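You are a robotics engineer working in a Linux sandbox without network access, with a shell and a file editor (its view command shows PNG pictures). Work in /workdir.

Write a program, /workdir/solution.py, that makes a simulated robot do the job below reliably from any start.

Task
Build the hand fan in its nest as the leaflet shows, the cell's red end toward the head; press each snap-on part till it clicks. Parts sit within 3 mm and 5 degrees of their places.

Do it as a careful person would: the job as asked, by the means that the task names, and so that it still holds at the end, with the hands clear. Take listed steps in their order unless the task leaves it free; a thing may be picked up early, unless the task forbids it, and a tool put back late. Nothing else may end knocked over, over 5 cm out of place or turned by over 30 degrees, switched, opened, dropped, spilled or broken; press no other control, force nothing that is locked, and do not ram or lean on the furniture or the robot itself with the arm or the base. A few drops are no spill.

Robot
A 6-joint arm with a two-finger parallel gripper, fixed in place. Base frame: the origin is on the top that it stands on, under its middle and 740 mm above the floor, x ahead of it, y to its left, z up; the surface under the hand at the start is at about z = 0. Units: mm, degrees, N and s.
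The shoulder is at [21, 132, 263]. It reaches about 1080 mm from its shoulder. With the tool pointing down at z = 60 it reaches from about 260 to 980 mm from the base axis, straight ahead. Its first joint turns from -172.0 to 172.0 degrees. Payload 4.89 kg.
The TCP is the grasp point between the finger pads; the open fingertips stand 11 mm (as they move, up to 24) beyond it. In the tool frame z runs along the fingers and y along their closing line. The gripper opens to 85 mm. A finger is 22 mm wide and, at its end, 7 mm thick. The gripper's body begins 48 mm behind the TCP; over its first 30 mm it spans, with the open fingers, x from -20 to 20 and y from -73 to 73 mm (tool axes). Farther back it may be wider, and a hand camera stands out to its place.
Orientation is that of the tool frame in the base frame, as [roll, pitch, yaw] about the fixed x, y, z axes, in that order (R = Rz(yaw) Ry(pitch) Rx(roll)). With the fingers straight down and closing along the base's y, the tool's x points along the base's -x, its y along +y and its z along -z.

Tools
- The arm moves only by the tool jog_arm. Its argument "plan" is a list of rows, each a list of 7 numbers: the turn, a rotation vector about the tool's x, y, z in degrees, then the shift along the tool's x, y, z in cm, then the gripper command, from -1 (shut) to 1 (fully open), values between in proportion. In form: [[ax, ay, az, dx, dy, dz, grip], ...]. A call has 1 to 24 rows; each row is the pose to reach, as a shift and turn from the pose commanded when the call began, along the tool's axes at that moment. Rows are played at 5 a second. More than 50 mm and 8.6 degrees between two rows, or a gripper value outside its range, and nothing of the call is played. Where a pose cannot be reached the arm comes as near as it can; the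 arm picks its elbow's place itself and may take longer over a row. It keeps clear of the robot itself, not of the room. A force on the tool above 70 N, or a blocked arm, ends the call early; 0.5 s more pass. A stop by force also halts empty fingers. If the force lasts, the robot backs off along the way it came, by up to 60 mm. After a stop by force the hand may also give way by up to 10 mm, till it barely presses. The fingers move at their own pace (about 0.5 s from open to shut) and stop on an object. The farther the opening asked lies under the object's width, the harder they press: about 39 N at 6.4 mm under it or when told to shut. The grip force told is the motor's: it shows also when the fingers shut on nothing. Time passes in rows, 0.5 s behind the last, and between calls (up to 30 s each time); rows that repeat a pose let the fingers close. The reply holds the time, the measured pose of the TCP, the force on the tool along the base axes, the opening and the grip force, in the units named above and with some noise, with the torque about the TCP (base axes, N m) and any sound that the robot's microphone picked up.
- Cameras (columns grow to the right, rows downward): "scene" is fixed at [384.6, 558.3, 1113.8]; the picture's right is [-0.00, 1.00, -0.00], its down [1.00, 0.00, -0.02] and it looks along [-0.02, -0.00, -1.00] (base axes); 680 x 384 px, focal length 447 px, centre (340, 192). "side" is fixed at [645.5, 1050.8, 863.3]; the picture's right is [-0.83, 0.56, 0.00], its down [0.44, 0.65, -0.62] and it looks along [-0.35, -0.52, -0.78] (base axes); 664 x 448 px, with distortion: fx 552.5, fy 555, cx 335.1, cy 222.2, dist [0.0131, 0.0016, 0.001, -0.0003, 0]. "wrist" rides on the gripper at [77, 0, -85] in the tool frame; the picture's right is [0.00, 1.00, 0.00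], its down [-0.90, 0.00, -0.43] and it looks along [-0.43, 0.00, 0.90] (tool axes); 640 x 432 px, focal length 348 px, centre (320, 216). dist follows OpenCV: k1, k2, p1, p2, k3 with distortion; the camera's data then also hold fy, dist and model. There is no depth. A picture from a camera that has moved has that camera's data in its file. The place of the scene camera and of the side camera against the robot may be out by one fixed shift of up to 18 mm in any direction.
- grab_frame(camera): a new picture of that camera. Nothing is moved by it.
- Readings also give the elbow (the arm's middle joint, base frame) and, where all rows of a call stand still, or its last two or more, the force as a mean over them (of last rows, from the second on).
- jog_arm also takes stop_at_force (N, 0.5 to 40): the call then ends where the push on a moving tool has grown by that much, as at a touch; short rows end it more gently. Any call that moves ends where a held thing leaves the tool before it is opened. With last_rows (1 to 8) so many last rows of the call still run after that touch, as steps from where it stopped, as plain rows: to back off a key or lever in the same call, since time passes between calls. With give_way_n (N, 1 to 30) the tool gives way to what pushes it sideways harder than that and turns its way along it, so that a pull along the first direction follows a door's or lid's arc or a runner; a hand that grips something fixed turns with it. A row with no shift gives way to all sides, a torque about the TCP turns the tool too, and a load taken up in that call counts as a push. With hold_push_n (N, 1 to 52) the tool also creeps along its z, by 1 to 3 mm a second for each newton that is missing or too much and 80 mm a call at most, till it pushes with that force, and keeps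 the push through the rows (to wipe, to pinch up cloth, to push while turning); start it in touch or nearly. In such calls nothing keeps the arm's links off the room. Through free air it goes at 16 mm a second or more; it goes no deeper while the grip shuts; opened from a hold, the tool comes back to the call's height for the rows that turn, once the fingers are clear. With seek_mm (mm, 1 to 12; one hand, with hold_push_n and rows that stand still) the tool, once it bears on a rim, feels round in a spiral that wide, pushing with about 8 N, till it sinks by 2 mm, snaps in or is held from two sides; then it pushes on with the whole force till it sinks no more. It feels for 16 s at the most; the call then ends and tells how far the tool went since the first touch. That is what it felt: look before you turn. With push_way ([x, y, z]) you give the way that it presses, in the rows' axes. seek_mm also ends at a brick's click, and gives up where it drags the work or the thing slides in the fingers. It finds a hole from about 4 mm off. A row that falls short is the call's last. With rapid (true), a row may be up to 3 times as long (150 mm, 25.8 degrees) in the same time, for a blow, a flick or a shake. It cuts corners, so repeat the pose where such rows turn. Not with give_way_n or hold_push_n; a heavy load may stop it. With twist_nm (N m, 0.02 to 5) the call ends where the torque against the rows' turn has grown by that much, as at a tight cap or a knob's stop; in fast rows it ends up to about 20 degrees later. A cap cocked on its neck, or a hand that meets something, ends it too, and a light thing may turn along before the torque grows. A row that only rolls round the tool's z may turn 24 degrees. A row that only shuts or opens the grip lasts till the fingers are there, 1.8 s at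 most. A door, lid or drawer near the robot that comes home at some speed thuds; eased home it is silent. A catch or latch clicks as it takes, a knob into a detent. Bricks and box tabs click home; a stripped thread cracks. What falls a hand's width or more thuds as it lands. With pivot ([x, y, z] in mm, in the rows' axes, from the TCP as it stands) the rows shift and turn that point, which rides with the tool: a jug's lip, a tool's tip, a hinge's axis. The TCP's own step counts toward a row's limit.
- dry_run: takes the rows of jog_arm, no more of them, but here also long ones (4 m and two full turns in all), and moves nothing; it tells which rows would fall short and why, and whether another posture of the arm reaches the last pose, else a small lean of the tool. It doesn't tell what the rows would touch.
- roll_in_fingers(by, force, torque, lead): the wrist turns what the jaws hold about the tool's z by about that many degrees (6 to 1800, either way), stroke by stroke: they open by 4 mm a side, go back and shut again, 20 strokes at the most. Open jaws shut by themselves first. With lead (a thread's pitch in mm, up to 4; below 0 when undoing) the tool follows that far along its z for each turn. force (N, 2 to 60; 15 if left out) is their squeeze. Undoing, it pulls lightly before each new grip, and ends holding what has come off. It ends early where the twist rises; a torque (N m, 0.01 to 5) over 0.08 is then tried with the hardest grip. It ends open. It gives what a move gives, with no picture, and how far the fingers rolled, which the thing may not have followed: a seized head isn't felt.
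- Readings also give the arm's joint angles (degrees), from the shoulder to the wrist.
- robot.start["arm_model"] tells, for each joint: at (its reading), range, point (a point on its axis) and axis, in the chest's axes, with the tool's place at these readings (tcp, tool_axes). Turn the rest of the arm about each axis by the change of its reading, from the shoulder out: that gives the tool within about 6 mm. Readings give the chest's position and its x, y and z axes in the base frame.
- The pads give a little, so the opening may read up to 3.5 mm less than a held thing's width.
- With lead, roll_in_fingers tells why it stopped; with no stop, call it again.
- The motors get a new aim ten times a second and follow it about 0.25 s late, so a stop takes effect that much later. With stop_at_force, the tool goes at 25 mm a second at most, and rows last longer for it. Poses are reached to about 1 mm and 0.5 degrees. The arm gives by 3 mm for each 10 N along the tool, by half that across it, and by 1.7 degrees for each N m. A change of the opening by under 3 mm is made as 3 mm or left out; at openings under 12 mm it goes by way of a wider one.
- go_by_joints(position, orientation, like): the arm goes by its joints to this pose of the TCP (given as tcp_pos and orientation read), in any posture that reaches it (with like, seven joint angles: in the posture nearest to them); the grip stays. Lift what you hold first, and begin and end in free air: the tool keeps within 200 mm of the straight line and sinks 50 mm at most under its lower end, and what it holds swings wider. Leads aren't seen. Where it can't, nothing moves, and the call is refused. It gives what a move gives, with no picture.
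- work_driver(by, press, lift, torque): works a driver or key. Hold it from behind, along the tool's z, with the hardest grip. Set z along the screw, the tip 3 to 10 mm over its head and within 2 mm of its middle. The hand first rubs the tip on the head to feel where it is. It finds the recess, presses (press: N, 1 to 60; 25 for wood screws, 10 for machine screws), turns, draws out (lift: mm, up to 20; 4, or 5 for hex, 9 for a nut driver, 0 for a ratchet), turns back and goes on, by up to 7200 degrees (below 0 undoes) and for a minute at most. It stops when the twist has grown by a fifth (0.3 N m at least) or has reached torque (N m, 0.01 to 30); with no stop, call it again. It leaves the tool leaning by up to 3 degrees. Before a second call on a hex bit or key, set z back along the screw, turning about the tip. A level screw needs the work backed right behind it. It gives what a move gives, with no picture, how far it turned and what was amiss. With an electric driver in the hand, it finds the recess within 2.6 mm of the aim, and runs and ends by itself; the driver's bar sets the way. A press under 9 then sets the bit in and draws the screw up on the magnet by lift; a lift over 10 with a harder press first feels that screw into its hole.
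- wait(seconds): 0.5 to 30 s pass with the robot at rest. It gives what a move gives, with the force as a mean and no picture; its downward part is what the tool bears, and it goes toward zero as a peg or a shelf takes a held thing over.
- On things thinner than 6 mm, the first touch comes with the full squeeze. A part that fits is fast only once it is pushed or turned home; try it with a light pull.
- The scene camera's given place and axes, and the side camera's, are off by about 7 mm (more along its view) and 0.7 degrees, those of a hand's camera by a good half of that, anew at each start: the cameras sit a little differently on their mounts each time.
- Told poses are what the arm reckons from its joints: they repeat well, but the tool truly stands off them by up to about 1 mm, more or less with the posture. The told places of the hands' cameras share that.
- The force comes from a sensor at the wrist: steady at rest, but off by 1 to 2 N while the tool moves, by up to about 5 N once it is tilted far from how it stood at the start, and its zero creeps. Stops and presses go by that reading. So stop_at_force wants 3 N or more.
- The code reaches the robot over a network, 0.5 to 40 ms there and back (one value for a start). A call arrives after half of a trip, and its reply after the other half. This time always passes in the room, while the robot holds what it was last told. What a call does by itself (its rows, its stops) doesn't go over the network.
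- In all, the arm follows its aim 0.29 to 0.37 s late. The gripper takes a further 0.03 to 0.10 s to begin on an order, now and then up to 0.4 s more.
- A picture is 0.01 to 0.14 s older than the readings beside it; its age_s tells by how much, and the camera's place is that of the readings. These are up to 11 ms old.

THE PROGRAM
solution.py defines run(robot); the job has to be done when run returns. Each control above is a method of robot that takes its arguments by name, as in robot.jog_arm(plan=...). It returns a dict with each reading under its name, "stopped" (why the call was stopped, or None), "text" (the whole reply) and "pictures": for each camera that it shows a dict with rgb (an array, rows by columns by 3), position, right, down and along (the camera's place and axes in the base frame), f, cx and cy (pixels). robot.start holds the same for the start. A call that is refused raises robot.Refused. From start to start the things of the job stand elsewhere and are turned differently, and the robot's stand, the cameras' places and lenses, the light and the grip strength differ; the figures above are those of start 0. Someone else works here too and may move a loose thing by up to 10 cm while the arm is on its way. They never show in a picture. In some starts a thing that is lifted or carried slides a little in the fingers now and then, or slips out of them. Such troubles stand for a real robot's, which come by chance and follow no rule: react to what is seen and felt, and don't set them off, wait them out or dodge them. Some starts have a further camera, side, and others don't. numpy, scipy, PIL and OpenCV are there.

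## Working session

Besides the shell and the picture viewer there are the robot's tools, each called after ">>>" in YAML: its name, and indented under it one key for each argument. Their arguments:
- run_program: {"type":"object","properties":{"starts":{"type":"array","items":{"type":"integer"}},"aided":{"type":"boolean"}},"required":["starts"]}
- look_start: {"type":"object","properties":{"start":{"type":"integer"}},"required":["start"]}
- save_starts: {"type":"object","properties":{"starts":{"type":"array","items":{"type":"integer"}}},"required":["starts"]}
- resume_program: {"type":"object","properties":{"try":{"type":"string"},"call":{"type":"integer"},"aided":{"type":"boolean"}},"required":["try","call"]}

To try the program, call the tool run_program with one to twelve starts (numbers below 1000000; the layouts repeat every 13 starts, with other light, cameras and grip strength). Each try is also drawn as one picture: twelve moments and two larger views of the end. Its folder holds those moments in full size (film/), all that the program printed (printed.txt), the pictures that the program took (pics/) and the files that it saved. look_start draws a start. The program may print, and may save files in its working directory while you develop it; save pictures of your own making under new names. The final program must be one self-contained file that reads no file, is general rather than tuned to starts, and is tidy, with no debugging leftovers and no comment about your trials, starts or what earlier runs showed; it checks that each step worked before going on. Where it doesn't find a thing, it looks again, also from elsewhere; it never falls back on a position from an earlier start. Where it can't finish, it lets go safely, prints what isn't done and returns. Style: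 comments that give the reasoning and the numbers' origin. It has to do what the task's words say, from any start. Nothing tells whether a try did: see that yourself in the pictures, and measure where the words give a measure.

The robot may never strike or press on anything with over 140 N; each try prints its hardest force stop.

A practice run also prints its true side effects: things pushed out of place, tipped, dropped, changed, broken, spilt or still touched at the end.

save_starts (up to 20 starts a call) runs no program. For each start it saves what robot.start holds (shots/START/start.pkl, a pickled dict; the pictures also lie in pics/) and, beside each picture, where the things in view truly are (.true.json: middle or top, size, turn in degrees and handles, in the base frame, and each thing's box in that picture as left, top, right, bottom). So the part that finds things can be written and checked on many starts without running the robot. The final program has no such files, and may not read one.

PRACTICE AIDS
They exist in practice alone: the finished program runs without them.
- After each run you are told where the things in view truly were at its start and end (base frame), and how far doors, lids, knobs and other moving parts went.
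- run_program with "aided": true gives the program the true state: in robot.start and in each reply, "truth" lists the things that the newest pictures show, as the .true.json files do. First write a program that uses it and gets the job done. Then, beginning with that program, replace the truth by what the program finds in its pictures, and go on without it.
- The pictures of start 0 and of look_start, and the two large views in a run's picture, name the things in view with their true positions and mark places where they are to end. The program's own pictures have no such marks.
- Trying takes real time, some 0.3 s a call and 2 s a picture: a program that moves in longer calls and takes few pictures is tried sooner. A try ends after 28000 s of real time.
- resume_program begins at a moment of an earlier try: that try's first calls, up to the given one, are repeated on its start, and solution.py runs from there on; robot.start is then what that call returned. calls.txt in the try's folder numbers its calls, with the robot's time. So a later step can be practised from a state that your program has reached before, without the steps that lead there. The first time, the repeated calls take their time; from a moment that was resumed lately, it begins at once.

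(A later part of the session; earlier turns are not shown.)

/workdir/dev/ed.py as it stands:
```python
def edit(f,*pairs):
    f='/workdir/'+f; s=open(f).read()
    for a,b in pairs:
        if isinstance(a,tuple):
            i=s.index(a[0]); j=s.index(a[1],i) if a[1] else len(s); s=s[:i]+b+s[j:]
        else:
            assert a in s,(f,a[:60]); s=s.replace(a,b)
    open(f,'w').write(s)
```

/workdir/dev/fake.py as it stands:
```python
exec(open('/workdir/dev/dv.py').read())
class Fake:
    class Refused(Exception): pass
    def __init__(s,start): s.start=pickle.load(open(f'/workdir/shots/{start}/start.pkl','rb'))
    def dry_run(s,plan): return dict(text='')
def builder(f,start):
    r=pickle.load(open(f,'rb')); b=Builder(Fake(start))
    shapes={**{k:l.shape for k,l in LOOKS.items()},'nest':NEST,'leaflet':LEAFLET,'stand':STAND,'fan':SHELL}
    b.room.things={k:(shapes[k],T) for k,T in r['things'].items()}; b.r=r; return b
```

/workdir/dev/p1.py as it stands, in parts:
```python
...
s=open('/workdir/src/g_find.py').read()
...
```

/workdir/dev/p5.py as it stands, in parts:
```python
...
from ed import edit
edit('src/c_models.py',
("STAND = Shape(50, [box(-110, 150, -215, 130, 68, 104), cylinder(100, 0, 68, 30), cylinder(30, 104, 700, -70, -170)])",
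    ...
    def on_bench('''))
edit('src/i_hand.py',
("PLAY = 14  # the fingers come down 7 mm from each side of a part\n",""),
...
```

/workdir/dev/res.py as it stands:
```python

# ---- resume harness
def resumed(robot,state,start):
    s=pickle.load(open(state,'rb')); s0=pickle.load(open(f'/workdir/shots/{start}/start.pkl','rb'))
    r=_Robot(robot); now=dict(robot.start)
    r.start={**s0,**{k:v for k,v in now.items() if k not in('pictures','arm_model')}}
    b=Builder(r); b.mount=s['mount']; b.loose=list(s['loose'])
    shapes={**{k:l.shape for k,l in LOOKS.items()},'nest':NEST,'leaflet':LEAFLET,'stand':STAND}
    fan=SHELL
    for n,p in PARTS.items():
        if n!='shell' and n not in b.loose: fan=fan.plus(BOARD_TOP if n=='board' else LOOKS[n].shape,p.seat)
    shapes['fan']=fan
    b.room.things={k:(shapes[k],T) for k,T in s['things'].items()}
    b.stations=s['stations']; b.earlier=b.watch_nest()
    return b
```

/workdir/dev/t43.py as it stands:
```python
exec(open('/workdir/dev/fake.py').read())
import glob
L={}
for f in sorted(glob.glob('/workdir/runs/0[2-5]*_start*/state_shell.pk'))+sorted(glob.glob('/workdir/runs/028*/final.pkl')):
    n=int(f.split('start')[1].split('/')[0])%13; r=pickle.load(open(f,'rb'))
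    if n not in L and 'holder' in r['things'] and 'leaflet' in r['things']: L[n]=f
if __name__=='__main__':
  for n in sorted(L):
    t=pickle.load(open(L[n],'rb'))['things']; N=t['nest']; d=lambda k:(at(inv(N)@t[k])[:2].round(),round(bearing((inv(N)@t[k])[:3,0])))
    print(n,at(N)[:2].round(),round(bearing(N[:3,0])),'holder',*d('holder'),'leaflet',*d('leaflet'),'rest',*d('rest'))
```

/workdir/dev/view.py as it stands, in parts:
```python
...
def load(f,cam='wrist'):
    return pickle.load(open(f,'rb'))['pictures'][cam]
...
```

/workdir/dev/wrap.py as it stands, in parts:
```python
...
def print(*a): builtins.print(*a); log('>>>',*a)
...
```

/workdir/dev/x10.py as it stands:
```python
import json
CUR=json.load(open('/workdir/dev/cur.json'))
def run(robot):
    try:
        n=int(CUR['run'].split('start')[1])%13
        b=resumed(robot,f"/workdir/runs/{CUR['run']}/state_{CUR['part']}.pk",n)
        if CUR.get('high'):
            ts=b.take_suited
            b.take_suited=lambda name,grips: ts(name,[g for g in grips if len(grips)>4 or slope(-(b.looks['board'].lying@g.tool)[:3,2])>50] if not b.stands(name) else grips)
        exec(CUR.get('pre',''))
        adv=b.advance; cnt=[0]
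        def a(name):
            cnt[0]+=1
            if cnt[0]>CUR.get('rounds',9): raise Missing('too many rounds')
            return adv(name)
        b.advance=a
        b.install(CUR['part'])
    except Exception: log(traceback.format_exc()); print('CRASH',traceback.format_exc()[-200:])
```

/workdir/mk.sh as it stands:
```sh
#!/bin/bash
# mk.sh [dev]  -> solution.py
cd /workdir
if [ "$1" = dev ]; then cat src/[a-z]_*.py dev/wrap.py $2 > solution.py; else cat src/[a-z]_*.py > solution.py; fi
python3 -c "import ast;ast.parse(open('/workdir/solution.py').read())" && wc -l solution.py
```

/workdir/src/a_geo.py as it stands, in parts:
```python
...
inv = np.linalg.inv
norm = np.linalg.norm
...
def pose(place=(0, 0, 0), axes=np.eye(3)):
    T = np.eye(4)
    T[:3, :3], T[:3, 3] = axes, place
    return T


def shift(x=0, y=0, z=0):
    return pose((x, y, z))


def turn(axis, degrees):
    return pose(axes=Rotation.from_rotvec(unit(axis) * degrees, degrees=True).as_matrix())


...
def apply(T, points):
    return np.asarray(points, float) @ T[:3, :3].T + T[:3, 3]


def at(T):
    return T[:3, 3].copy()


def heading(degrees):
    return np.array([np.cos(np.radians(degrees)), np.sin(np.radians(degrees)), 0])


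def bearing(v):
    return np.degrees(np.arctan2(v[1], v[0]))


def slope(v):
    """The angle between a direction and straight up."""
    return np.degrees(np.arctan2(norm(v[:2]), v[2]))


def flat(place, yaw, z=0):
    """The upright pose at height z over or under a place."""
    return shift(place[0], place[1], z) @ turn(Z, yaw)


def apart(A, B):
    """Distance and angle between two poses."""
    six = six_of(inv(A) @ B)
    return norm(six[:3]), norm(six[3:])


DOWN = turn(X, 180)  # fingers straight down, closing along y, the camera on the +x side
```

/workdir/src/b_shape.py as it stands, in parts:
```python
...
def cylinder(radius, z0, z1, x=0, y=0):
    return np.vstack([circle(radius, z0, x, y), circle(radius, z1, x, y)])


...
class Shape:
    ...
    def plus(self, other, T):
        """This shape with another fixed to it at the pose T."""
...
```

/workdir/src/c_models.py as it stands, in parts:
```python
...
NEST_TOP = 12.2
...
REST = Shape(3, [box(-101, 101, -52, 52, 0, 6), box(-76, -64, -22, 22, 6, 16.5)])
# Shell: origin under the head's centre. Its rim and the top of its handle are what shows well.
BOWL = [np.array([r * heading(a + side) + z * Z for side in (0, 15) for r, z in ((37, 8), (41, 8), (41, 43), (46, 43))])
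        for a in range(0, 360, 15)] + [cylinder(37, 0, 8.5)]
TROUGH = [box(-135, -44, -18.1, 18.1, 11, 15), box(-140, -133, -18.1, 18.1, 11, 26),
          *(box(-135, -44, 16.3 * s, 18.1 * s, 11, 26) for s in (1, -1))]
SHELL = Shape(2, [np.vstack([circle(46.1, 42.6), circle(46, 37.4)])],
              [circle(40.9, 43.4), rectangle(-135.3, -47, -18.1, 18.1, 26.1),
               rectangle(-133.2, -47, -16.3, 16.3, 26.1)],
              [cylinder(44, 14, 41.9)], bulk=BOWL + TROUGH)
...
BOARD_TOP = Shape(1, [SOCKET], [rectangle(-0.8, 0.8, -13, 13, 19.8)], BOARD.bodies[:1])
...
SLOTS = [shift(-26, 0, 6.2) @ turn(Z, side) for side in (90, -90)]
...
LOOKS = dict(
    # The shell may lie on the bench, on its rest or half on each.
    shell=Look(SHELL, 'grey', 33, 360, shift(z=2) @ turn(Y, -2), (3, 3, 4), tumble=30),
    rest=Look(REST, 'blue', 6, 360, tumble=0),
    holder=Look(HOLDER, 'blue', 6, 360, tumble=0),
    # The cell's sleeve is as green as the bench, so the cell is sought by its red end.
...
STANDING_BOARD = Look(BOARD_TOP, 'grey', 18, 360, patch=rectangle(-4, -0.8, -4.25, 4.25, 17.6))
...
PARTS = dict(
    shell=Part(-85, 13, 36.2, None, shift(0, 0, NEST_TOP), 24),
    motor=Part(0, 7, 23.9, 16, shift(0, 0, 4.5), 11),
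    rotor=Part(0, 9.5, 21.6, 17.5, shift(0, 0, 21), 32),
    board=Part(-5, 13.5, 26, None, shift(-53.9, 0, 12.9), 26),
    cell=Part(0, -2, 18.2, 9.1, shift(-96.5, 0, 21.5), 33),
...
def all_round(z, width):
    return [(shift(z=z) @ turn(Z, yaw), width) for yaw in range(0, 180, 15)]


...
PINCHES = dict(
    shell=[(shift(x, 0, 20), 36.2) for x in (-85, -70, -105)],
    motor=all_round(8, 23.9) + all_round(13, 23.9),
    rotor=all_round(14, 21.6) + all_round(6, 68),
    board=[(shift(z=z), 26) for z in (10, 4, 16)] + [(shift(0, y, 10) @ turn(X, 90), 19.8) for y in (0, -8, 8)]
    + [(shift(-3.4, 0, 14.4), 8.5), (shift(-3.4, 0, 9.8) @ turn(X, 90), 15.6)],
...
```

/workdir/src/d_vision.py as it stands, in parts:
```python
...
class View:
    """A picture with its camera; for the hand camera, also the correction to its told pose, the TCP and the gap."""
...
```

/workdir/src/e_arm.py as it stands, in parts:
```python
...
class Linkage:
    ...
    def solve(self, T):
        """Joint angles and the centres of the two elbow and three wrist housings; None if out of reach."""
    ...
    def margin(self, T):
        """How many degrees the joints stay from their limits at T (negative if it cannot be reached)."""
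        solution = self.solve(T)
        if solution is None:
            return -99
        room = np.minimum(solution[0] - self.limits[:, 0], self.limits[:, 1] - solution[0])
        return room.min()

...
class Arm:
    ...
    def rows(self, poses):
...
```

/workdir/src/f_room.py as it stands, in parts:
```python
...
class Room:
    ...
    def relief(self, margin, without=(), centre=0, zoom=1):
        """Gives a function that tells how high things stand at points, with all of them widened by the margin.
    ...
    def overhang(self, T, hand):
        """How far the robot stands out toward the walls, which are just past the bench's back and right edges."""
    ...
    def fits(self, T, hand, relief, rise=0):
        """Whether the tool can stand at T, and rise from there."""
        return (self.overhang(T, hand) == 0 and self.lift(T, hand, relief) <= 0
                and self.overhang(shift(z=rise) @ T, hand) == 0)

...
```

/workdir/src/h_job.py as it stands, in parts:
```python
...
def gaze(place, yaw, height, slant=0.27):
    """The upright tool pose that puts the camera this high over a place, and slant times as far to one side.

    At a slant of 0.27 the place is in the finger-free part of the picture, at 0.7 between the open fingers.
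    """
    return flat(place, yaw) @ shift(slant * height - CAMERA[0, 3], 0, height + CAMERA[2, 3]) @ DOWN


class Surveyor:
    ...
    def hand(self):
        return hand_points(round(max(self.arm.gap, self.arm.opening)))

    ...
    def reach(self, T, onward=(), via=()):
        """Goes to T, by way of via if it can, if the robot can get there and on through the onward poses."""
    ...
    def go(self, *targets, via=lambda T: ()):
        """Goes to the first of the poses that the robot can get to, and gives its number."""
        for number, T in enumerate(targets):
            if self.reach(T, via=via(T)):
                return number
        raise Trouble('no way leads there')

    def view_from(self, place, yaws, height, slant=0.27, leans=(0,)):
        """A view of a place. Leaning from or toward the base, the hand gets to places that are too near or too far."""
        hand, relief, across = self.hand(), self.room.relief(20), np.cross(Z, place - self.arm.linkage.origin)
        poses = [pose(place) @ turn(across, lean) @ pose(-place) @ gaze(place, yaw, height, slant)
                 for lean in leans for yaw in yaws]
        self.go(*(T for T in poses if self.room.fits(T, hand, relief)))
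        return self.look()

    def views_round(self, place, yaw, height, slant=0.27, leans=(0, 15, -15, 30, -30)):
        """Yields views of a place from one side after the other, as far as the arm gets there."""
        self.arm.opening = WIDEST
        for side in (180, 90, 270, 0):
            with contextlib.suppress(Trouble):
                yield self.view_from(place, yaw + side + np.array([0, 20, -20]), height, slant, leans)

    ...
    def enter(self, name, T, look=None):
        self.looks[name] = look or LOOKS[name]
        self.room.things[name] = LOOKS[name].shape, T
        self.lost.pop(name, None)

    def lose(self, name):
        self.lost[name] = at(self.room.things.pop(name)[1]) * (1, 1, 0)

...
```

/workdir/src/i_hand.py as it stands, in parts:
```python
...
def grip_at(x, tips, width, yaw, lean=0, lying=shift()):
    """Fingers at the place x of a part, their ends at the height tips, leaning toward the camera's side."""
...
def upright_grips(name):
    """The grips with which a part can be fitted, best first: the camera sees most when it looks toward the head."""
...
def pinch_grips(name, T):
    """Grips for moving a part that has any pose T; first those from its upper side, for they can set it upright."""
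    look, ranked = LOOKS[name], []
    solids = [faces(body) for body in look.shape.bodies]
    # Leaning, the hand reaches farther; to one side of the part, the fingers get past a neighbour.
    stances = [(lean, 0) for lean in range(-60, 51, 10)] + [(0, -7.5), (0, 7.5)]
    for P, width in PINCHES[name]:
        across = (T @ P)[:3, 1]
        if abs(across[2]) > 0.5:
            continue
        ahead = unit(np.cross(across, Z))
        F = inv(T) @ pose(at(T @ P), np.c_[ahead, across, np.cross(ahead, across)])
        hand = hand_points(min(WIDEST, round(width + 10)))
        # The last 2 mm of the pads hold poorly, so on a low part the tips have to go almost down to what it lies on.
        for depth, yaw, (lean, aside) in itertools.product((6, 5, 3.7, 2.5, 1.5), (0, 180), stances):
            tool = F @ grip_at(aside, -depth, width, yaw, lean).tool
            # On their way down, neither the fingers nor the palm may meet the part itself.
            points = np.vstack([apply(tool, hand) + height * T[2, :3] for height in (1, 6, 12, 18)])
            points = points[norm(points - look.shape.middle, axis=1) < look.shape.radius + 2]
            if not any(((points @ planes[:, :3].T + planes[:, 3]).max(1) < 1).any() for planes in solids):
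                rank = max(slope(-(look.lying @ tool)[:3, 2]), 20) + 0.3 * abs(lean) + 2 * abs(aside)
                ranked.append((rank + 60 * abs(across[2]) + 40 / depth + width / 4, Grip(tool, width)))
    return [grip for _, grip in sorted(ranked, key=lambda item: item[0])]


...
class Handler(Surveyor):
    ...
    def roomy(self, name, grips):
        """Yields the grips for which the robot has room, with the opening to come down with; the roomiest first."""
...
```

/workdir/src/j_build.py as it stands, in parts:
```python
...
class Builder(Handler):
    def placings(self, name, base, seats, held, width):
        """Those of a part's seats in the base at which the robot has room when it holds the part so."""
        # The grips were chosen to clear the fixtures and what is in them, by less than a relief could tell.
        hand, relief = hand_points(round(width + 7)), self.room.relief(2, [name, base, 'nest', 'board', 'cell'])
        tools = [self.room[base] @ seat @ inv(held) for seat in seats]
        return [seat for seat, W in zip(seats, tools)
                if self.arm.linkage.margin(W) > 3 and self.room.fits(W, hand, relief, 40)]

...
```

View /workdir/dev/m1.png

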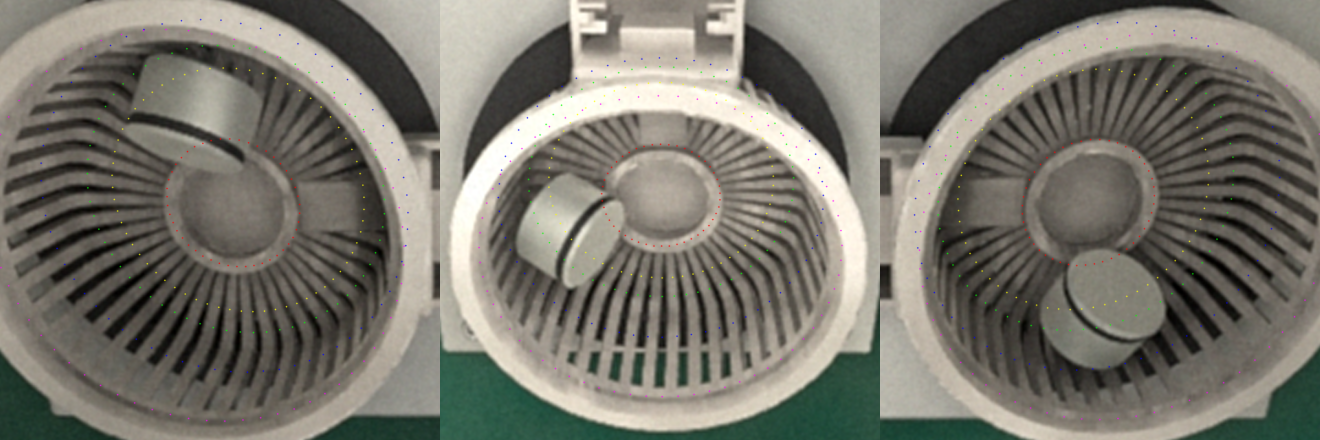

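```bash
cd /workdir && cat > dev/t46.py <<'EOF'
exec(open('/workdir/dev/fake.py').read())
import glob,time
b=builder(glob.glob('/workdir/runs/051_start131/061*.pkl')[0],1); F=b.room['fan']
M=pickle.load(open('/workdir/dev/motor_in_bowl.pk','rb'))
def P(r,z,yaw,tilt,roll=0): return shift(r,0,z)@turn(X,0)@turn(Y,roll)@turn(Z,yaw)@turn(Y,tilt)@shift(z=-8)
fam=dict(seen=M,radial_in=P(24,16.5,180,80),radial_in2=P(23,17,180,60),tangent=P(26,17,90,90),oblique=P(24,17,45,100),obl2=P(25,17,135,85),upright=P(27,14,180,20),over=P(24,19,0,150),oncup=P(14,20,90,90))
for k,S in fam.items():
  for a in (0,100):
    T=F@turn(Z,a)@S; b.enter('motor',T); t=time.time(); G=pinch_grips('motor',T); t1=time.time()
    R=list(itertools.islice(b.roomy('motor',G),6))
    print(k,a,len(G),'%.0fs %.0fs'%(t1-t,time.time()-t1),len(R),[('lean %.0f'%slope(-(T@g)[:3,2]),w,o,'tips %.0f'%(apply(inv(F)@T@g,(0,0,24))[2])) for g,w,o in R[:1]])
EOF
python3 dev/t46.py | awk 'NR%2==1'
cat > /tmp/e.py <<'EOF'
exec(open('/workdir/dev/ed.py').read())
edit('src/c_models.py',(("BOWL = [","TROUGH ="),"""BOWL = [np.array([r * heading(a + side) + z * Z for side in (0, 15) for r, z in section])
        for section in ([(31, 0), (36, 0), (36, 10)], [(36, 0), (36, 10), (41, 20), (41, 8)],
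                        [(41, 8), (41, 43), (46, 43)]) for a in range(0, 360, 15)]
BOWL += [cylinder(31, 0, 4.5), cylinder(15.4, 4.5, 8.5)]
"""),
("    motor=all_round(8, 23.9) + all_round(13, 23.9),","    motor=all_round(8, 23.9) + all_round(13, 23.9) + all_round(3, 23.5)\n    + [(shift(z=8) @ turn(Z, yaw) @ shift(7) @ turn(X, 90), 16) for yaw in range(0, 360, 30)],"))
edit('src/i_hand.py',("    stances = [(lean, 0) for lean in range(-60, 51, 10)] + [(0, -7.5), (0, 7.5)]\n",
"    stances = [(lean, 0) for lean in range(-60, 51, 10)] + [(0, -7.5), (0, 7.5)]\n    stances += [(sign * lean, sign * aside) for sign in (1, -1) for lean in (10, 20, 30) for aside in (7, 7 + lean / 3.5)]\n"),
("F @ grip_at(aside, -depth, width, yaw, lean).tool","F @ grip_at(0, -depth, width, yaw, lean).tool @ shift(aside)"))
EOF
cp -r src old/src9; python3 /tmp/e.py; ./mk.sh dev; cat dev/dv.py | head -5; python3 dev/t46.py
```

```text
seen 0 1216 1s 3s 0 []
radial_in 0 1206 1s 3s 0 []
radial_in2 0 1270 0s 3s 0 []
tangent 0 1190 1s 3s 0 []
oblique 0 1188 1s 3s 0 []
obl2 0 1196 1s 3s 0 []
upright 0 3310 1s 9s 0 []
over 0 2008 1s 6s 0 []
oncup 0 1190 1s 4s 0 []
1980 solution.py
import sys,glob,pickle,os
import numpy as np
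np.set_printoptions(suppress=True,precision=2,linewidth=200)
_src=''.join(open(f).read() for f in sorted(glob.glob('/workdir/src/[a-z]_*.py')))
exec(_src)
seen 0 3524 2s 5s 6 [('lean 14', 23.5, 30, 'tips 19')]
seen 100 3524 2s 5s 6 [('lean 17', 23.5, 30, 'tips 19')]
radial_in 0 5066 3s 6s 6 [('lean 10', 23.9, 30, 'tips 12')]
radial_in 100 5066 3s 6s 6 [('lean 10', 23.9, 30, 'tips 12')]
radial_in2 0 3519 2s 4s 6 [('lean 30', 23.9, 30, 'tips 18')]
radial_in2 100 3519 2s 4s 6 [('lean 30', 23.9, 30, 'tips 18')]
tangent 0 5046 3s 5s 6 [('lean 20', 16, 28, 'tips 16')]
tangent 100 5046 3s 5s 6 [('lean 20', 16, 28, 'tips 16')]
oblique 0 5104 3s 13s 0 []
oblique 100 5104 3s 14s 0 []
obl2 0 5070 3s 13s 0 []
obl2 100 5070 3s 14s 0 []
upright 0 8590 5s 26s 0 []
upright 100 8590 4s 25s 0 []
over 0 6896 4s 8s 6 [('lean 7', 23.5, 30, 'tips 20')]
over 100 6896 4s 9s 6 [('lean 10', 23.5, 30, 'tips 22')]
oncup 0 5046 3s 4s 6 [('lean 0', 16, 28, 'tips 15')]
oncup 100 5046 3s 4s 6 [('lean 10', 16, 28, 'tips 23')]
```

```bash
cd /workdir && cat >> dev/res.py <<'EOF'
def old_views(b,pattern):
    import glob
    for f in glob.glob(pattern):
        r=pickle.load(open(f,'rb')); v=View(r['pictures']['wrist'],r['mount'],at(r['tcp']),r['finger_gap'])
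        n=min(b.stations,key=lambda s:sum(apart(s[1],v.hand)))[0]; b.earlier[n]=v
EOF
cat > dev/cur.json <<'EOF'
{"run":"051_start131","part":"motor","pre":"old_views(b,'/workdir/runs/051_start131/*install_shell.pkl'); b.lose('motor'); b.lost['motor']=np.array([622,-155,0.])"}
EOF
./mk.sh dev "dev/res.py dev/x10.py"
```

```text
2018 solution.py
```

>>> resume_program:
  try: "051_start131"
  call: 138

```text
start 131: the program ran to its end; ended at 542 s after 194 calls; force stops 0; side effects: none; picture: runs/055_start131/film.png
truly, at the start (base frame, mm): rear shell middle [405.0, -42.0, 23.0], turned -69.0 degrees; circuit board middle [777.0, -448.0, 3.0], turned 113.0 degrees; fan motor middle [352.0, 98.0, 12.0], turned -170.0 degrees; small rotor middle [198.0, 54.0, 8.0], turned 135.0 degrees; battery cell middle [653.0, -418.0, 15.0], turned -57.0 degrees; handle cover middle [681.0, -296.0, 10.0], turned -121.0 degrees; speed knob middle [839.0, -423.0, 5.0], turned -144.0 degrees; tail loop middle [380.0, -298.0, 12.0], turned -138.0 degrees; front guard middle [425.0, -411.0, 6.0], turned 59.0 degrees; hub cap middle [747.0, -210.0, 5.0], turned -102.0 degrees; shell rest middle [404.0, -108.0, 8.0], turned -15.0 degrees; cell holder middle [641.0, -399.0, 7.0], turned -57.0 degrees
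truly, at the end (base frame, mm): rear shell middle [589.0, -189.0, 33.0], turned -45.0 degrees; circuit board middle [777.0, -448.0, 3.0], turned 113.0 degrees; fan motor middle [622.0, -156.0, 29.0], turned -167.0 degrees; small rotor middle [198.0, 54.0, 8.0], turned 135.0 degrees; battery cell middle [653.0, -418.0, 15.0], turned -57.0 degrees; handle cover middle [681.0, -296.0, 10.0], turned -121.0 degrees; speed knob middle [839.0, -423.0, 5.0], turned -144.0 degrees; tail loop middle [380.0, -298.0, 12.0], turned -138.0 degrees; front guard middle [425.0, -411.0, 6.0], turned 59.0 degrees; hub cap middle [747.0, -210.0, 5.0], turned -102.0 degrees; shell rest middle [404.0, -108.0, 8.0], turned -15.0 degrees; cell holder middle [641.0, -399.0, 7.0], turned -57.0 degrees; hand fan leaflet middle [787.0, 7.0, 133.0], turned -46.0 degrees
```

```bash
cd /workdir && cut -c1-170 runs/055*/log.txt | grep -v "refit\|before"
```

```text
== motor call 13 t 240.1 MB 150
   fit on_seat MOTOR ['005', '006', '007', '008'] [ 619.44 -154.78   16.79] yaw 45.5 tilt [ 2.32 -1.81] moved [-0.34  0.87 -0.14  2.32  1.69 -0.  ] sup 0.31 
  FALLEN motor ['009', '010', '011', '012'] at [ 639.5 -168.1   31. ] tilt 123 sup 0.70 true None None 4s
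  take motor False False gap 85.3 call 37
   fit sight MOTOR ['013'] [ 635.49 -161.78   36.58] yaw -69.4 tilt [-153.11   -4.95] moved [ 0.54  0.26 -1.2  -0.85  0.34  0.63] sup 0.97 
   fit sight MOTOR ['014'] [ 634.83 -161.02   37.31] yaw -70.0 tilt [-152.16   -5.24] moved [ 0.09  0.21 -1.22 -0.21  1.07  0.19] sup 0.72 
  take motor True lean 16 w 24 gap 24.0 call 45
  put aside [526.18 -58.79  61.8 ]
  FALLEN motor ['018', '019', '020', '021'] at [526.2 -87.9  12.6] tilt 88 sup 0.72 true None None 4s
  take motor False False gap 85.3 call 74
   fit sight MOTOR ['022'] [527.21 -76.91  12.14] yaw -64.1 tilt [25.63 86.33] moved [ 0.06 -0.15  0.24 -0.99  0.7   0.08] sup 0.61 
   fit sight MOTOR ['023'] [526.86 -77.52  13.43] yaw -1.6 tilt [73.53 66.17] moved [-1.28 -0.27  0.66  0.35  0.97  0.18] sup 0.63 
  take motor True lean 52 w 24 gap 24.0 call 82
  put aside [520.56 -84.29  67.4 ]
  FALLEN motor ['027', '028', '029', '030'] at [527.2 -79.5  12.9] tilt 88 sup 0.74 true None None 4s
  take motor False False gap 85.3 call 111
   fit sight MOTOR ['031'] [531.5  -73.81  13.1 ] yaw -133.7 tilt [-5.68 89.54] moved [-0.58 -0.06  0.93 -0.89  1.27  0.05] sup 0.62 
   fit sight MOTOR ['032'] [531.74 -73.72  12.37] yaw -127.6 tilt [-0.22 88.55] moved [ 0.73  0.14 -0.22  0.83 -1.12  0.02] sup 0.69 
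  take motor True lean 61 w 24 gap 24.0 call 119
  put aside [530.55 -74.    62.6 ]
  FALLEN motor ['036', '037', '038', '039'] at [525.8 -84.5  12.1] tilt 0 sup 0.84 true None None 4s
   fit sight MOTOR ['040'] [525.69 -84.61   0.04] yaw -60.0 tilt [0. 0.] moved [ 0.09 -0.14  0.04  0.    0.   -0.  ] sup 0.83 tint 0.79
   fit sight MOTOR ['041'] [525.72 -84.56   0.13] yaw -60.0 tilt [0. 0.] moved [-0.03  0.05  0.09  0.    0.   -0.  ] sup 0.68 tint 0.71
  take motor True lean 0 w 24 gap 23.5 call 158
   fit in_hand MOTOR ['042'] [ 622.08 -153.81   31.28] yaw -134.5 tilt [0.07 0.63] moved [-0.19 -0.06 -0.04  0.08  0.65 -0.03] sup 0.56 
  press 1.5(-0.1,-0.1) 1.4(-0.0,-0.2)F3,-0,0 1.3(0.1,-0.5)F8,-0,1 1.2(0.3,-0.5)F10,-0,-0 1.1(0.1,-0.6)F15,0,2 .. 1.0(0.2,-0.7)F22,-2,3 0.9(0.1,-0.6)F24,-0,1 -0.0(-0.2,-0.
```

```bash
cd /workdir && cat > /tmp/e.py <<'EOF'
exec(open('/workdir/dev/ed.py').read())
edit('src/c_models.py',("# Shell: origin under the head's centre. Its rim and the top of its handle are what shows well.\n","# Shell: origin under the head's centre. Its rim and the top of its handle are what shows well. The head is a bowl:\n# a flat floor with the motor's cup, a slope (two rings of wedges) and an upright wall (a third).\n"),
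("    motor=all_round(8, 23.9) + all_round(13, 23.9) + all_round(3, 23.5)\n","    motor=all_round(8, 23.9) + all_round(13, 23.9) + all_round(3, 23.5)  # or by its end faces, beside the shaft\n"))
edit('src/i_hand.py',(("    # Leaning, the hand reaches farther; to one side","    for P, width in PINCHES"),
"""    # Leaning, the hand reaches farther; with the part near one edge of the pads, they get past a neighbour or a wall.
    stances = [(lean, 0) for lean in range(-60, 51, 10)]
    stances += [(sign * lean, sign * aside) for sign in (1, -1) for lean in (0, 10, 20, 30)
                for aside in {7, 7 + lean / 3.5}]
"""))
EOF
python3 /tmp/e.py; ./mk.sh dev; awk 'length>120' src/*.py
```

```text
1982 solution.py
```

>>> run_program:
  starts: [132,139,145,152,133,134]

```text
start 132: the program ran to its end; ended at 904 s after 631 calls; force stops 0; side effects: none; picture: runs/056_start132/film.png
truly, at the start (base frame, mm): rear shell middle [317.0, 385.0, 23.0], turned -162.0 degrees; circuit board middle [346.0, 723.0, 3.0], turned -71.0 degrees; fan motor middle [474.0, 202.0, 12.0], turned 19.0 degrees; small rotor middle [242.0, 206.0, 8.0], turned 116.0 degrees; battery cell middle [278.0, 683.0, 15.0], turned 90.0 degrees; handle cover middle [174.0, 667.0, 10.0], turned -77.0 degrees; speed knob middle [91.0, 616.0, 5.0], turned -37.0 degrees; tail loop middle [124.0, 187.0, 12.0], turned -83.0 degrees; front guard middle [38.0, 772.0, 7.0], turned -161.0 degrees; hub cap middle [185.0, 802.0, 5.0], turned 7.0 degrees
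truly, at the end (base frame, mm): rear shell middle [166.0, 500.0, 33.0], turned 90.0 degrees; circuit board middle [175.0, 500.0, 35.0], turned 90.0 degrees; fan motor middle [118.0, 500.0, 29.0], turned -11.0 degrees; small rotor middle [117.0, 501.0, 41.0], turned 61.0 degrees; battery cell middle [215.0, 500.0, 33.0], turned 90.0 degrees; handle cover middle [209.0, 500.0, 45.0], turned 90.0 degrees; speed knob middle [189.0, 500.0, 54.0], turned -36.0 degrees; tail loop middle [265.0, 500.0, 36.0], turned 90.0 degrees; front guard middle [118.0, 500.0, 57.0], turned -161.0 degrees; hub cap middle [118.0, 500.0, 60.0], turned 6.0 degrees; shell rest middle [197.0, 330.0, 8.0], turned 90.0 degrees; hand fan leaflet middle [-63.0, 453.0, 133.0], turned 84.0 degrees; cell holder middle [278.0, 660.0, 7.0], turned 90.0 degrees
The fan is built.

start 139: the program ran to its end; ended at 819 s after 616 calls; force stops 0; side effects: none; picture: runs/056_start139/film.png
truly, at the start (base frame, mm): rear shell middle [621.0, -167.0, 27.0], turned 42.0 degrees; circuit board middle [483.0, -133.0, 3.0], turned -119.0 degrees; fan motor middle [873.0, -167.0, 12.0], turned -1.0 degrees; small rotor middle [964.0, -357.0, 8.0], turned -58.0 degrees; battery cell middle [291.0, -286.0, 15.0], turned 177.0 degrees; handle cover middle [311.0, -201.0, 10.0], turned -78.0 degrees; speed knob middle [398.0, -339.0, 5.0], turned -147.0 degrees; tail loop middle [799.0, -206.0, 12.0], turned 56.0 degrees; front guard middle [389.0, -413.0, 7.0], turned 175.0 degrees; hub cap middle [390.0, 14.0, 5.0], turned 21.0 degrees; hand fan leaflet middle [488.0, -576.0, 133.0], turned 179.0 degrees; cell holder middle [313.0, -287.0, 7.0], turned 177.0 degrees
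truly, at the end (base frame, mm): rear shell middle [499.0, -332.0, 33.0], turned -180.0 degrees; circuit board middle [499.0, -323.0, 35.0], turned -180.0 degrees; fan motor middle [499.0, -379.0, 29.0], turned 90.0 degrees; small rotor middle [499.0, -378.0, 41.0], turned 21.0 degrees; battery cell middle [499.0, -282.0, 34.0], turned -180.0 degrees; handle cover middle [499.0, -289.0, 45.0], turned 180.0 degrees; speed knob middle [499.0, -309.0, 54.0], turned -56.0 degrees; tail loop middle [498.0, -232.0, 36.0], turned -180.0 degrees; front guard middle [499.0, -379.0, 57.0], turned -95.0 degrees; hub cap middle [499.0, -379.0, 60.0], turned 112.0 degrees; cell holder middle [314.0, -287.0, 7.0], turned 177.0 degrees; shell rest middle [659.0, -249.0, 8.0], turned -173.0 degrees; hand fan leaflet middle [488.0, -576.0, 133.0], turned 179.0 degrees
board: the board lies the other way round
The fan is built.

start 145: the program ran to its end; ended at 1322 s after 977 calls; force stops 0; side effects: none; picture: runs/056_start145/film.png
truly, at the start (base frame, mm): rear shell middle [318.0, 385.0, 23.0], turned -162.0 degrees; circuit board middle [348.0, 723.0, 3.0], turned -71.0 degrees; fan motor middle [475.0, 202.0, 12.0], turned 19.0 degrees; small rotor middle [243.0, 206.0, 8.0], turned 116.0 degrees; battery cell middle [280.0, 683.0, 15.0], turned 90.0 degrees; handle cover middle [176.0, 667.0, 10.0], turned -77.0 degrees; speed knob middle [93.0, 616.0, 5.0], turned -37.0 degrees; tail loop middle [125.0, 187.0, 12.0], turned -83.0 degrees; front guard middle [40.0, 772.0, 7.0], turned -161.0 degrees; hub cap middle [186.0, 802.0, 5.0], turned 7.0 degrees; hand fan leaflet middle [-62.0, 453.0, 133.0], turned 84.0 degrees; cell holder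 middle [280.0, 660.0, 7.0], turned 90.0 degrees; shell rest middle [199.0, 330.0, 8.0], turned 90.0 degrees
truly, at the end (base frame, mm): rear shell middle [167.0, 500.0, 33.0], turned 90.0 degrees; circuit board middle [176.0, 500.0, 35.0], turned 90.0 degrees; fan motor middle [120.0, 500.0, 29.0], turned -12.0 degrees; small rotor middle [120.0, 499.0, 41.0], turned -155.0 degrees; battery cell middle [217.0, 500.0, 33.0], turned 90.0 degrees; handle cover middle [211.0, 500.0, 45.0], turned 90.0 degrees; speed knob middle [191.0, 500.0, 54.0], turned -37.0 degrees; tail loop middle [267.0, 500.0, 36.0], turned 89.0 degrees; front guard middle [120.0, 500.0, 57.0], turned -162.0 degrees; hub cap middle [120.0, 500.0, 60.0], turned 6.0 degrees; shell rest middle [199.0, 330.0, 8.0], turned 90.0 degrees; hand fan leaflet middle [-62.0, 453.0, 133.0], turned 84.0 degrees; cell holder middle [280.0, 661.0, 7.0], turned 90.0 degrees
rotor: stopped in row 24: the held thing left the tool; the commanded pose is now the measured one
board: the board misses the slot of the holder
The fan is built.

start 152: the program ran to its end; ended at 790 s after 615 calls; force stops 0; side effects: none; picture: runs/056_start152/film.png
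truly, at the start (base frame, mm): rear shell middle [621.0, -167.0, 27.0], turned 42.0 degrees; circuit board middle [483.0, -133.0, 3.0], turned -119.0 degrees; fan motor middle [873.0, -167.0, 12.0], turned -1.0 degrees; small rotor middle [964.0, -357.0, 8.0], turned -58.0 degrees; battery cell middle [291.0, -286.0, 15.0], turned 177.0 degrees; handle cover middle [311.0, -201.0, 10.0], turned -78.0 degrees; speed knob middle [398.0, -339.0, 5.0], turned -147.0 degrees; tail loop middle [799.0, -206.0, 12.0], turned 56.0 degrees; front guard middle [389.0, -413.0, 7.0], turned 175.0 degrees; hub cap middle [390.0, 14.0, 5.0], turned 21.0 degrees
truly, at the end (base frame, mm): rear shell middle [499.0, -332.0, 33.0], turned -180.0 degrees; circuit board middle [499.0, -323.0, 35.0], turned -180.0 degrees; fan motor middle [499.0, -379.0, 29.0], turned 90.0 degrees; small rotor middle [498.0, -378.0, 41.0], turned 22.0 degrees; battery cell middle [499.0, -282.0, 33.0], turned -180.0 degrees; handle cover middle [499.0, -289.0, 45.0], turned -180.0 degrees; speed knob middle [499.0, -309.0, 54.0], turned -56.0 degrees; tail loop middle [498.0, -232.0, 36.0], turned -180.0 degrees; front guard middle [499.0, -379.0, 57.0], turned -95.0 degrees; hub cap middle [499.0, -379.0, 60.0], turned 112.0 degrees; cell holder middle [314.0, -286.0, 7.0], turned 177.0 degrees; shell rest middle [659.0, -249.0, 8.0], turned -173.0 degrees; hand fan leaflet middle [488.0, -576.0, 133.0], turned 179.0 degrees
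board: the board lies the other way round
The fan is built.

start 133: the program ran to its end; ended at 917 s after 721 calls; force stops 0; side effects: none; picture: runs/056_start133/film.png
truly, at the start (base frame, mm): rear shell middle [249.0, -405.0, 26.0], turned -40.0 degrees; circuit board middle [172.0, -837.0, 3.0], turned -90.0 degrees; fan motor middle [323.0, -218.0, 12.0], turned 59.0 degrees; small rotor middle [274.0, -110.0, 8.0], turned 131.0 degrees; battery cell middle [171.0, -677.0, 15.0], turned -104.0 degrees; handle cover middle [331.0, -647.0, 10.0], turned 74.0 degrees; speed knob middle [434.0, -714.0, 5.0], turned -39.0 degrees; tail loop middle [190.0, -144.0, 12.0], turned -155.0 degrees; front guard middle [372.0, -800.0, 6.0], turned 98.0 degrees; hub cap middle [272.0, -831.0, 5.0], turned -145.0 degrees
truly, at the end (base frame, mm): rear shell middle [332.0, -500.0, 33.0], turned -90.0 degrees; circuit board middle [323.0, -500.0, 35.0], turned -90.0 degrees; fan motor middle [380.0, -500.0, 29.0], turned -121.0 degrees; small rotor middle [380.0, -499.0, 41.0], turned -32.0 degrees; battery cell middle [283.0, -500.0, 34.0], turned -90.0 degrees; handle cover middle [289.0, -500.0, 45.0], turned -90.0 degrees; speed knob middle [309.0, -500.0, 54.0], turned 141.0 degrees; tail loop middle [233.0, -500.0, 35.0], turned -90.0 degrees; front guard middle [380.0, -500.0, 57.0], turned -82.0 degrees; hub cap middle [380.0, -500.0, 60.0], turned 34.0 degrees; shell rest middle [301.0, -330.0, 8.0], turned -90.0 degrees; cell holder middle [177.0, -655.0, 7.0], turned -104.0 degrees; hand fan leaflet middle [560.0, -440.0, 133.0], turned -84.0 degrees
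The fan is built.

start 134: the program ran to its end; ended at 769 s after 604 calls; force stops 0; side effects: none; picture: runs/056_start134/film.png
truly, at the start (base frame, mm): rear shell middle [178.0, 393.0, 24.0], turned 85.0 degrees; circuit board middle [230.0, 768.0, 3.0], turned 88.0 degrees; fan motor middle [420.0, 623.0, 12.0], turned -30.0 degrees; small rotor middle [167.0, 267.0, 8.0], turned 84.0 degrees; battery cell middle [344.0, 734.0, 15.0], turned 97.0 degrees; handle cover middle [131.0, 698.0, 10.0], turned 98.0 degrees; speed knob middle [396.0, 843.0, 5.0], turned -32.0 degrees; tail loop middle [398.0, 308.0, 12.0], turned -49.0 degrees; front guard middle [147.0, 858.0, 7.0], turned 176.0 degrees; hub cap middle [479.0, 600.0, 5.0], turned 44.0 degrees; shell rest middle [245.0, 396.0, 8.0], turned 96.0 degrees
truly, at the end (base frame, mm): rear shell middle [216.0, 550.0, 33.0], turned 90.0 degrees; circuit board middle [225.0, 550.0, 35.0], turned 90.0 degrees; fan motor middle [169.0, 550.0, 29.0], turned -30.0 degrees; small rotor middle [168.0, 550.0, 41.0], turned 76.0 degrees; battery cell middle [266.0, 550.0, 33.0], turned 90.0 degrees; handle cover middle [259.0, 550.0, 45.0], turned 90.0 degrees; speed knob middle [239.0, 550.0, 54.0], turned -32.0 degrees; tail loop middle [315.0, 550.0, 36.0], turned 90.0 degrees; front guard middle [169.0, 550.0, 57.0], turned 176.0 degrees; hub cap middle [169.0, 550.0, 60.0], turned 44.0 degrees; shell rest middle [245.0, 396.0, 8.0], turned 96.0 degrees; hand fan leaflet middle [-54.0, 547.0, 133.0], turned 89.0 degrees; cell holder middle [347.0, 712.0, 7.0], turned 97.0 degrees
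The fan is built.
```

```bash
cd /workdir; cat > dev/t47.py <<'EOF'
exec(open('/workdir/dev/t43.py').read().split("if __name__")[0])
import time
seed=int(sys.argv[1]); rng=np.random.default_rng(seed)
TH={n:pickle.load(open(L[n],'rb'))['things'] for n in L}
def make(i):
    rng=np.random.default_rng(i)
    while True:
        if rng.random()<.5: N=TH[rng.integers(13)]['nest']
        else:
            p=np.array([rng.choice([-380,-330,-280,-180,-80,-30,20,70,120,170]),rng.choice([-550,-500,-450,450,500,550]),0])
            N=inv(flat(p,rng.choice(range(0,360,45))))
        if abs(bearing(at(N)))<86 and 400<norm(at(N)[:2]-(60,0))<680: break
    n=rng.integers(13); b=builder(L[n],n); N0=b.room['nest']; ok={}
    for k,(s,T) in b.room.things.items():
        if k=='stand': ok[k]=s,T; continue
        T=N@inv(N0)@T; r=norm(at(T)[:2]-(60,0))
        if k not in('nest','leaflet','rest','holder','cell','shell'):
            T=pose(at(T))@turn(Z,rng.uniform(0,360))@pose(-at(T))@T
        P=apply(T,s.corners)
        under=((P[:,0]<165)&(P[:,0]>-125)&(P[:,1]>-230)&(P[:,1]<145)).any()
        if k!='leaflet' and (r>980 or under): 
            if k in('holder','rest','nest','shell','cell'): return None
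            continue
        ok[k]=s,T
    b.room.things=ok; b.tag=(i,n,at(inv(N))[:2].round(),round(bearing(at(N))))
    b.arm.follow=lambda rows:setattr(b.arm,'goal',rows[-1]); b.look=lambda:b.arm.goal
    b.arm.goal=flat((492,268,0),180,335)@DOWN; b.arm.opening=85
    return b
def can(b,name,grips):
    T=b.room[name]
    for tool,width,b.arm.opening in itertools.islice(b.roomy(name,grips),40):
        if b.reach(shift(z=40)@T@tool,[T@tool]): return tool,width
def trial(b):
    out=[]; N=b.room['nest']
    try: b.view_from(at(N),bearing(N[:3,0])+np.array([180,160,200,135,225]),420)
    except Trouble: out.append('NO first view')
    n=len(list(b.views_round(apply(N,(-50,0,0)),bearing(N[:3,0]),200,leans=[0])))
    if n<4: out.append(f'{n} stations')
    for name in PARTS:
        base='nest' if name=='shell' else 'fan'
        if name in b.room.things:
            if name=='board':
                ly=LOOKS[name].lying; grips=[grip_at(8,.4,26,0,l,ly) for l in (40,35)]+[grip_at(6,.4,26,180,l,ly) for l in (-55,-60)]
                grips=[g for g in grips if b.placings('board','holder',SLOTS,inv(g.tool),26)]
            else: grips=[g for g in upright_grips(name) if b.placings(name,base,b.seats(name,inv(g.tool)),inv(g.tool),g.width)]
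            if not grips: out.append('NO ROOM '+name)
            else:
                g=can(b,name,grips)
                if not g:
                    if not can(b,name,pinch_grips(name,b.room[name])): out.append('CANNOT GET %s r=%.0f'%(name,norm(at(b.room[name])[:2]-(60,0))))
                    elif name in('shell','board'): out.append('pinch '+name)
                    b.room.things.pop(name)
                else:
                    b.room.things.pop(name); b.load,b.held,b.width=name,inv(g[0]),g[1]
                    B='holder' if name=='board' else base
                    seats=b.placings(name,B,SLOTS if name=='board' else b.seats(name,b.held),b.held,b.width)
                    try: b.go(*[shift(z=20)@b.room[B]@s@g[0] for s in seats],via=b.gate)
                    except Trouble: out.append('NO WAY '+name)
                    b.load=None
                    if name=='board':
                        b.enter('board',b.room[B]@seats[0],STANDING_BOARD)
                        grips=[g for g in upright_grips(name) if b.placings(name,base,b.seats(name,inv(g.tool)),inv(g.tool),g.width)]
                        if not can(b,name,grips): out.append('NO REGRASP')
                        b.room.things.pop(name)
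        if name=='shell': b.room.things['fan']=SHELL,N@shift(z=NEST_TOP)
        else:
            fan,T=b.room.things['fan']; b.room.things['fan']=fan.plus(BOARD_TOP if name=='board' else LOOKS[name].shape,PARTS[name].seat),T
    return out
if __name__=='__main__':
  t=time.time(); c=0
  for i in range(seed,seed+int(sys.argv[2])):
    b=make(i)
    if b:
        c+=1; o=trial(b)
        if o: print(*b.tag,o,flush=True)
  print(c,'layouts',time.time()-t)
EOF
(OMP_NUM_THREADS=1 timeout 550 python3 dev/t47.py 0 70 > /tmp/a.txt 2>&1 &  OMP_NUM_THREADS=1 timeout 550 python3 dev/t47.py 1000 70 > /tmp/b.txt 2>&1; wait); cat /tmp/a.txt /tmp/b.txt | cut -c1-150
```

```text
3 3 [116. 501.] 77 ['pinch board']
4 12 [120. 450.] -60 ['NO first view', 'pinch board']
6 5 [168. 550.] 73 ['pinch board', 'CANNOT GET cover r=943']
9 11 [ 20. 450.] 42 ['pinch board']
10 10 [-32. 550.] 3 ['pinch board']
11 6 [-32. 550.] 3 ['pinch board']
12 12 [-333.  548.] -14 ['pinch board']
15 5 [168. 550.] 73 ['pinch board']
17 7 [-330. -550.] -76 ['pinch board']
19 12 [168. 550.] 73 ['pinch board']
24 5 [-376. -501.] -37 ['pinch board']
26 3 [ 72. 549.] 83 ['pinch board']
28 9 [-280.  550.] 27 ['pinch board']
33 7 [168. 550.] 73 ['pinch board']
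34 11 [-327.  552.] -14 ['pinch board']
36 5 [116. 551.] 78 ['pinch board']
38 3 [168. 550.] 73 ['pinch board']
41 1 [120. 500.] 32 ['pinch board']
43 9 [-378. -500.] -37 ['pinch board']
46 8 [-376. -501.] -37 ['pinch board']
47 1 [170. 550.] 73 ['pinch board']
49 7 [-378. -500.] -37 ['CANNOT GET cover r=190']
52 4 [170. 550.] 73 ['pinch board']
54 6 [-384.  497.] -53 ['pinch board']
58 11 [ 72. 549.] 83 ['pinch board']
59 1 [ 70. 500.] 37 ['pinch shell']
60 0 [116. 551.] 78 ['pinch board']
61 10 [-376. -501.] -37 ['pinch board']
63 2 [170. 550.] -62 ['NO first view', 'pinch board']
1003 3 [ 72. 549.] 83 ['pinch board']
1004 1 [-327.  552.] -14 ['pinch board']
1006 7 [116. 501.] 77 ['pinch board']
1008 10 [170. 550.] 73 ['pinch board']
1009 4 [ 72. 549.] 83 ['pinch board']
1011 7 [-327.  552.] -14 ['pinch board']
1014 7 [116. 551.] 78 ['pinch board']
1015 7 [168. 550.] 73 ['pinch board']
1016 5 [-378. -500.] -37 ['pinch board']
1021 1 [170. 550.] 73 ['pinch board']
1026 7 [ 72. 549.] 83 ['pinch board']
1027 7 [165. 501.] 71 ['pinch board']
1028 1 [ 168. -450.] -69 ['pinch board']
1031 3 [  70. -550.] -38 ['pinch board']
1035 4 [-32. 550.] 3 ['pinch board']
1037 4 [-333.  548.] -14 ['pinch board']
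1039 0 [-30. 450.] 49 ['pinch shell']
1040 5 [170. 500.] 71 ['pinch board']
1043 1 [-384.  497.] -53 ['pinch board']
1045 9 [-280. -500.] -74 ['pinch board']
1046 10 [170. 550.] 73 ['pinch board']
1050 3 [-333.  548.] -14 ['pinch board']
1054 10 [ 72. 549.] 83 ['pinch board']
1055 8 [ 72. 549.] 83 ['pinch board']
1061 7 [-384.  497.] -53 ['pinch board']
```

```bash
cd /workdir && cat > dev/t48.py <<'EOF'
sys_argv=__import__('sys').argv; sys_argv[1:]=['0']
exec(open('/workdir/dev/t47.py').read().split("if __name__=='__main__':\n  t=")[0])
for i in (4,63):
    b=make(i); N=b.room['nest']; print(b.tag,bearing(N[:3,0]))
    for y in (180,135,225):
        T=gaze(at(N),bearing(N[:3,0])+y,420); s=b.arm.linkage.solve(T); print('  ',y,s and s[0].round(),b.room.overhang(T,b.hand()),b.room.fits(T,b.hand(),b.room.relief(20)))
    print('  start',b.arm.linkage.solve(b.arm.goal)[0].round(),b.room.overhang(b.arm.goal,b.hand()))
for i in (6,49):
    b=make(i); T=b.room['cover']; d=at(T)-(60,0,0); print(b.tag,at(T).round(),'yaw to radial',(bearing(T[:3,0])-bearing(d))%180)
    for k in ('shell','motor','rotor','board','cell'): b.room.things.pop(k,None)
    G=pinch_grips('cover',T); print(len(G),sum(b.arm.linkage.margin(T@g.tool)>1 for g in G),len(list(b.roomy('cover',G))))
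EOF
python3 dev/t48.py
```

```text
(4, np.int64(12), array([120., 450.]), -60) 45.00000000000002
   180 [ -88.   -6.  112.  106.   90. -133.] 25.506729720364717 False
   135 [-90. -10. 115. 105.  90. -90.] 45.27968889342122 False
   225 [ -85.   -3.  109.  106.   90. -175.] 15.854707746132476 False
  start [ 17.   2. 104. 106.  90.  17.] 393.16208435212513
(63, np.int64(2), array([170., 550.]), -62) 45.000000000000014
   180 [ -85.   10.   96.  106.   90. -130.] 5.522287501949677 False
   135 [-86.   6. 100. 106.  90. -86.] 21.250325384392454 False
   225 [ -82.   12.   93.  105.   90. -172.] 0.5772301917650111 False
  start [ 17.   2. 104. 106.  90.  17.] 443.1620843521248
(6, np.int64(5), array([168., 550.]), 73) [286. 916.  -0.] yaw to radial 87.26044444903864
780 0 0
(49, np.int64(7), array([-378., -500.]), -37) [224. -96.  -0.] yaw to radial 119.46407628347828
780 105 0
```

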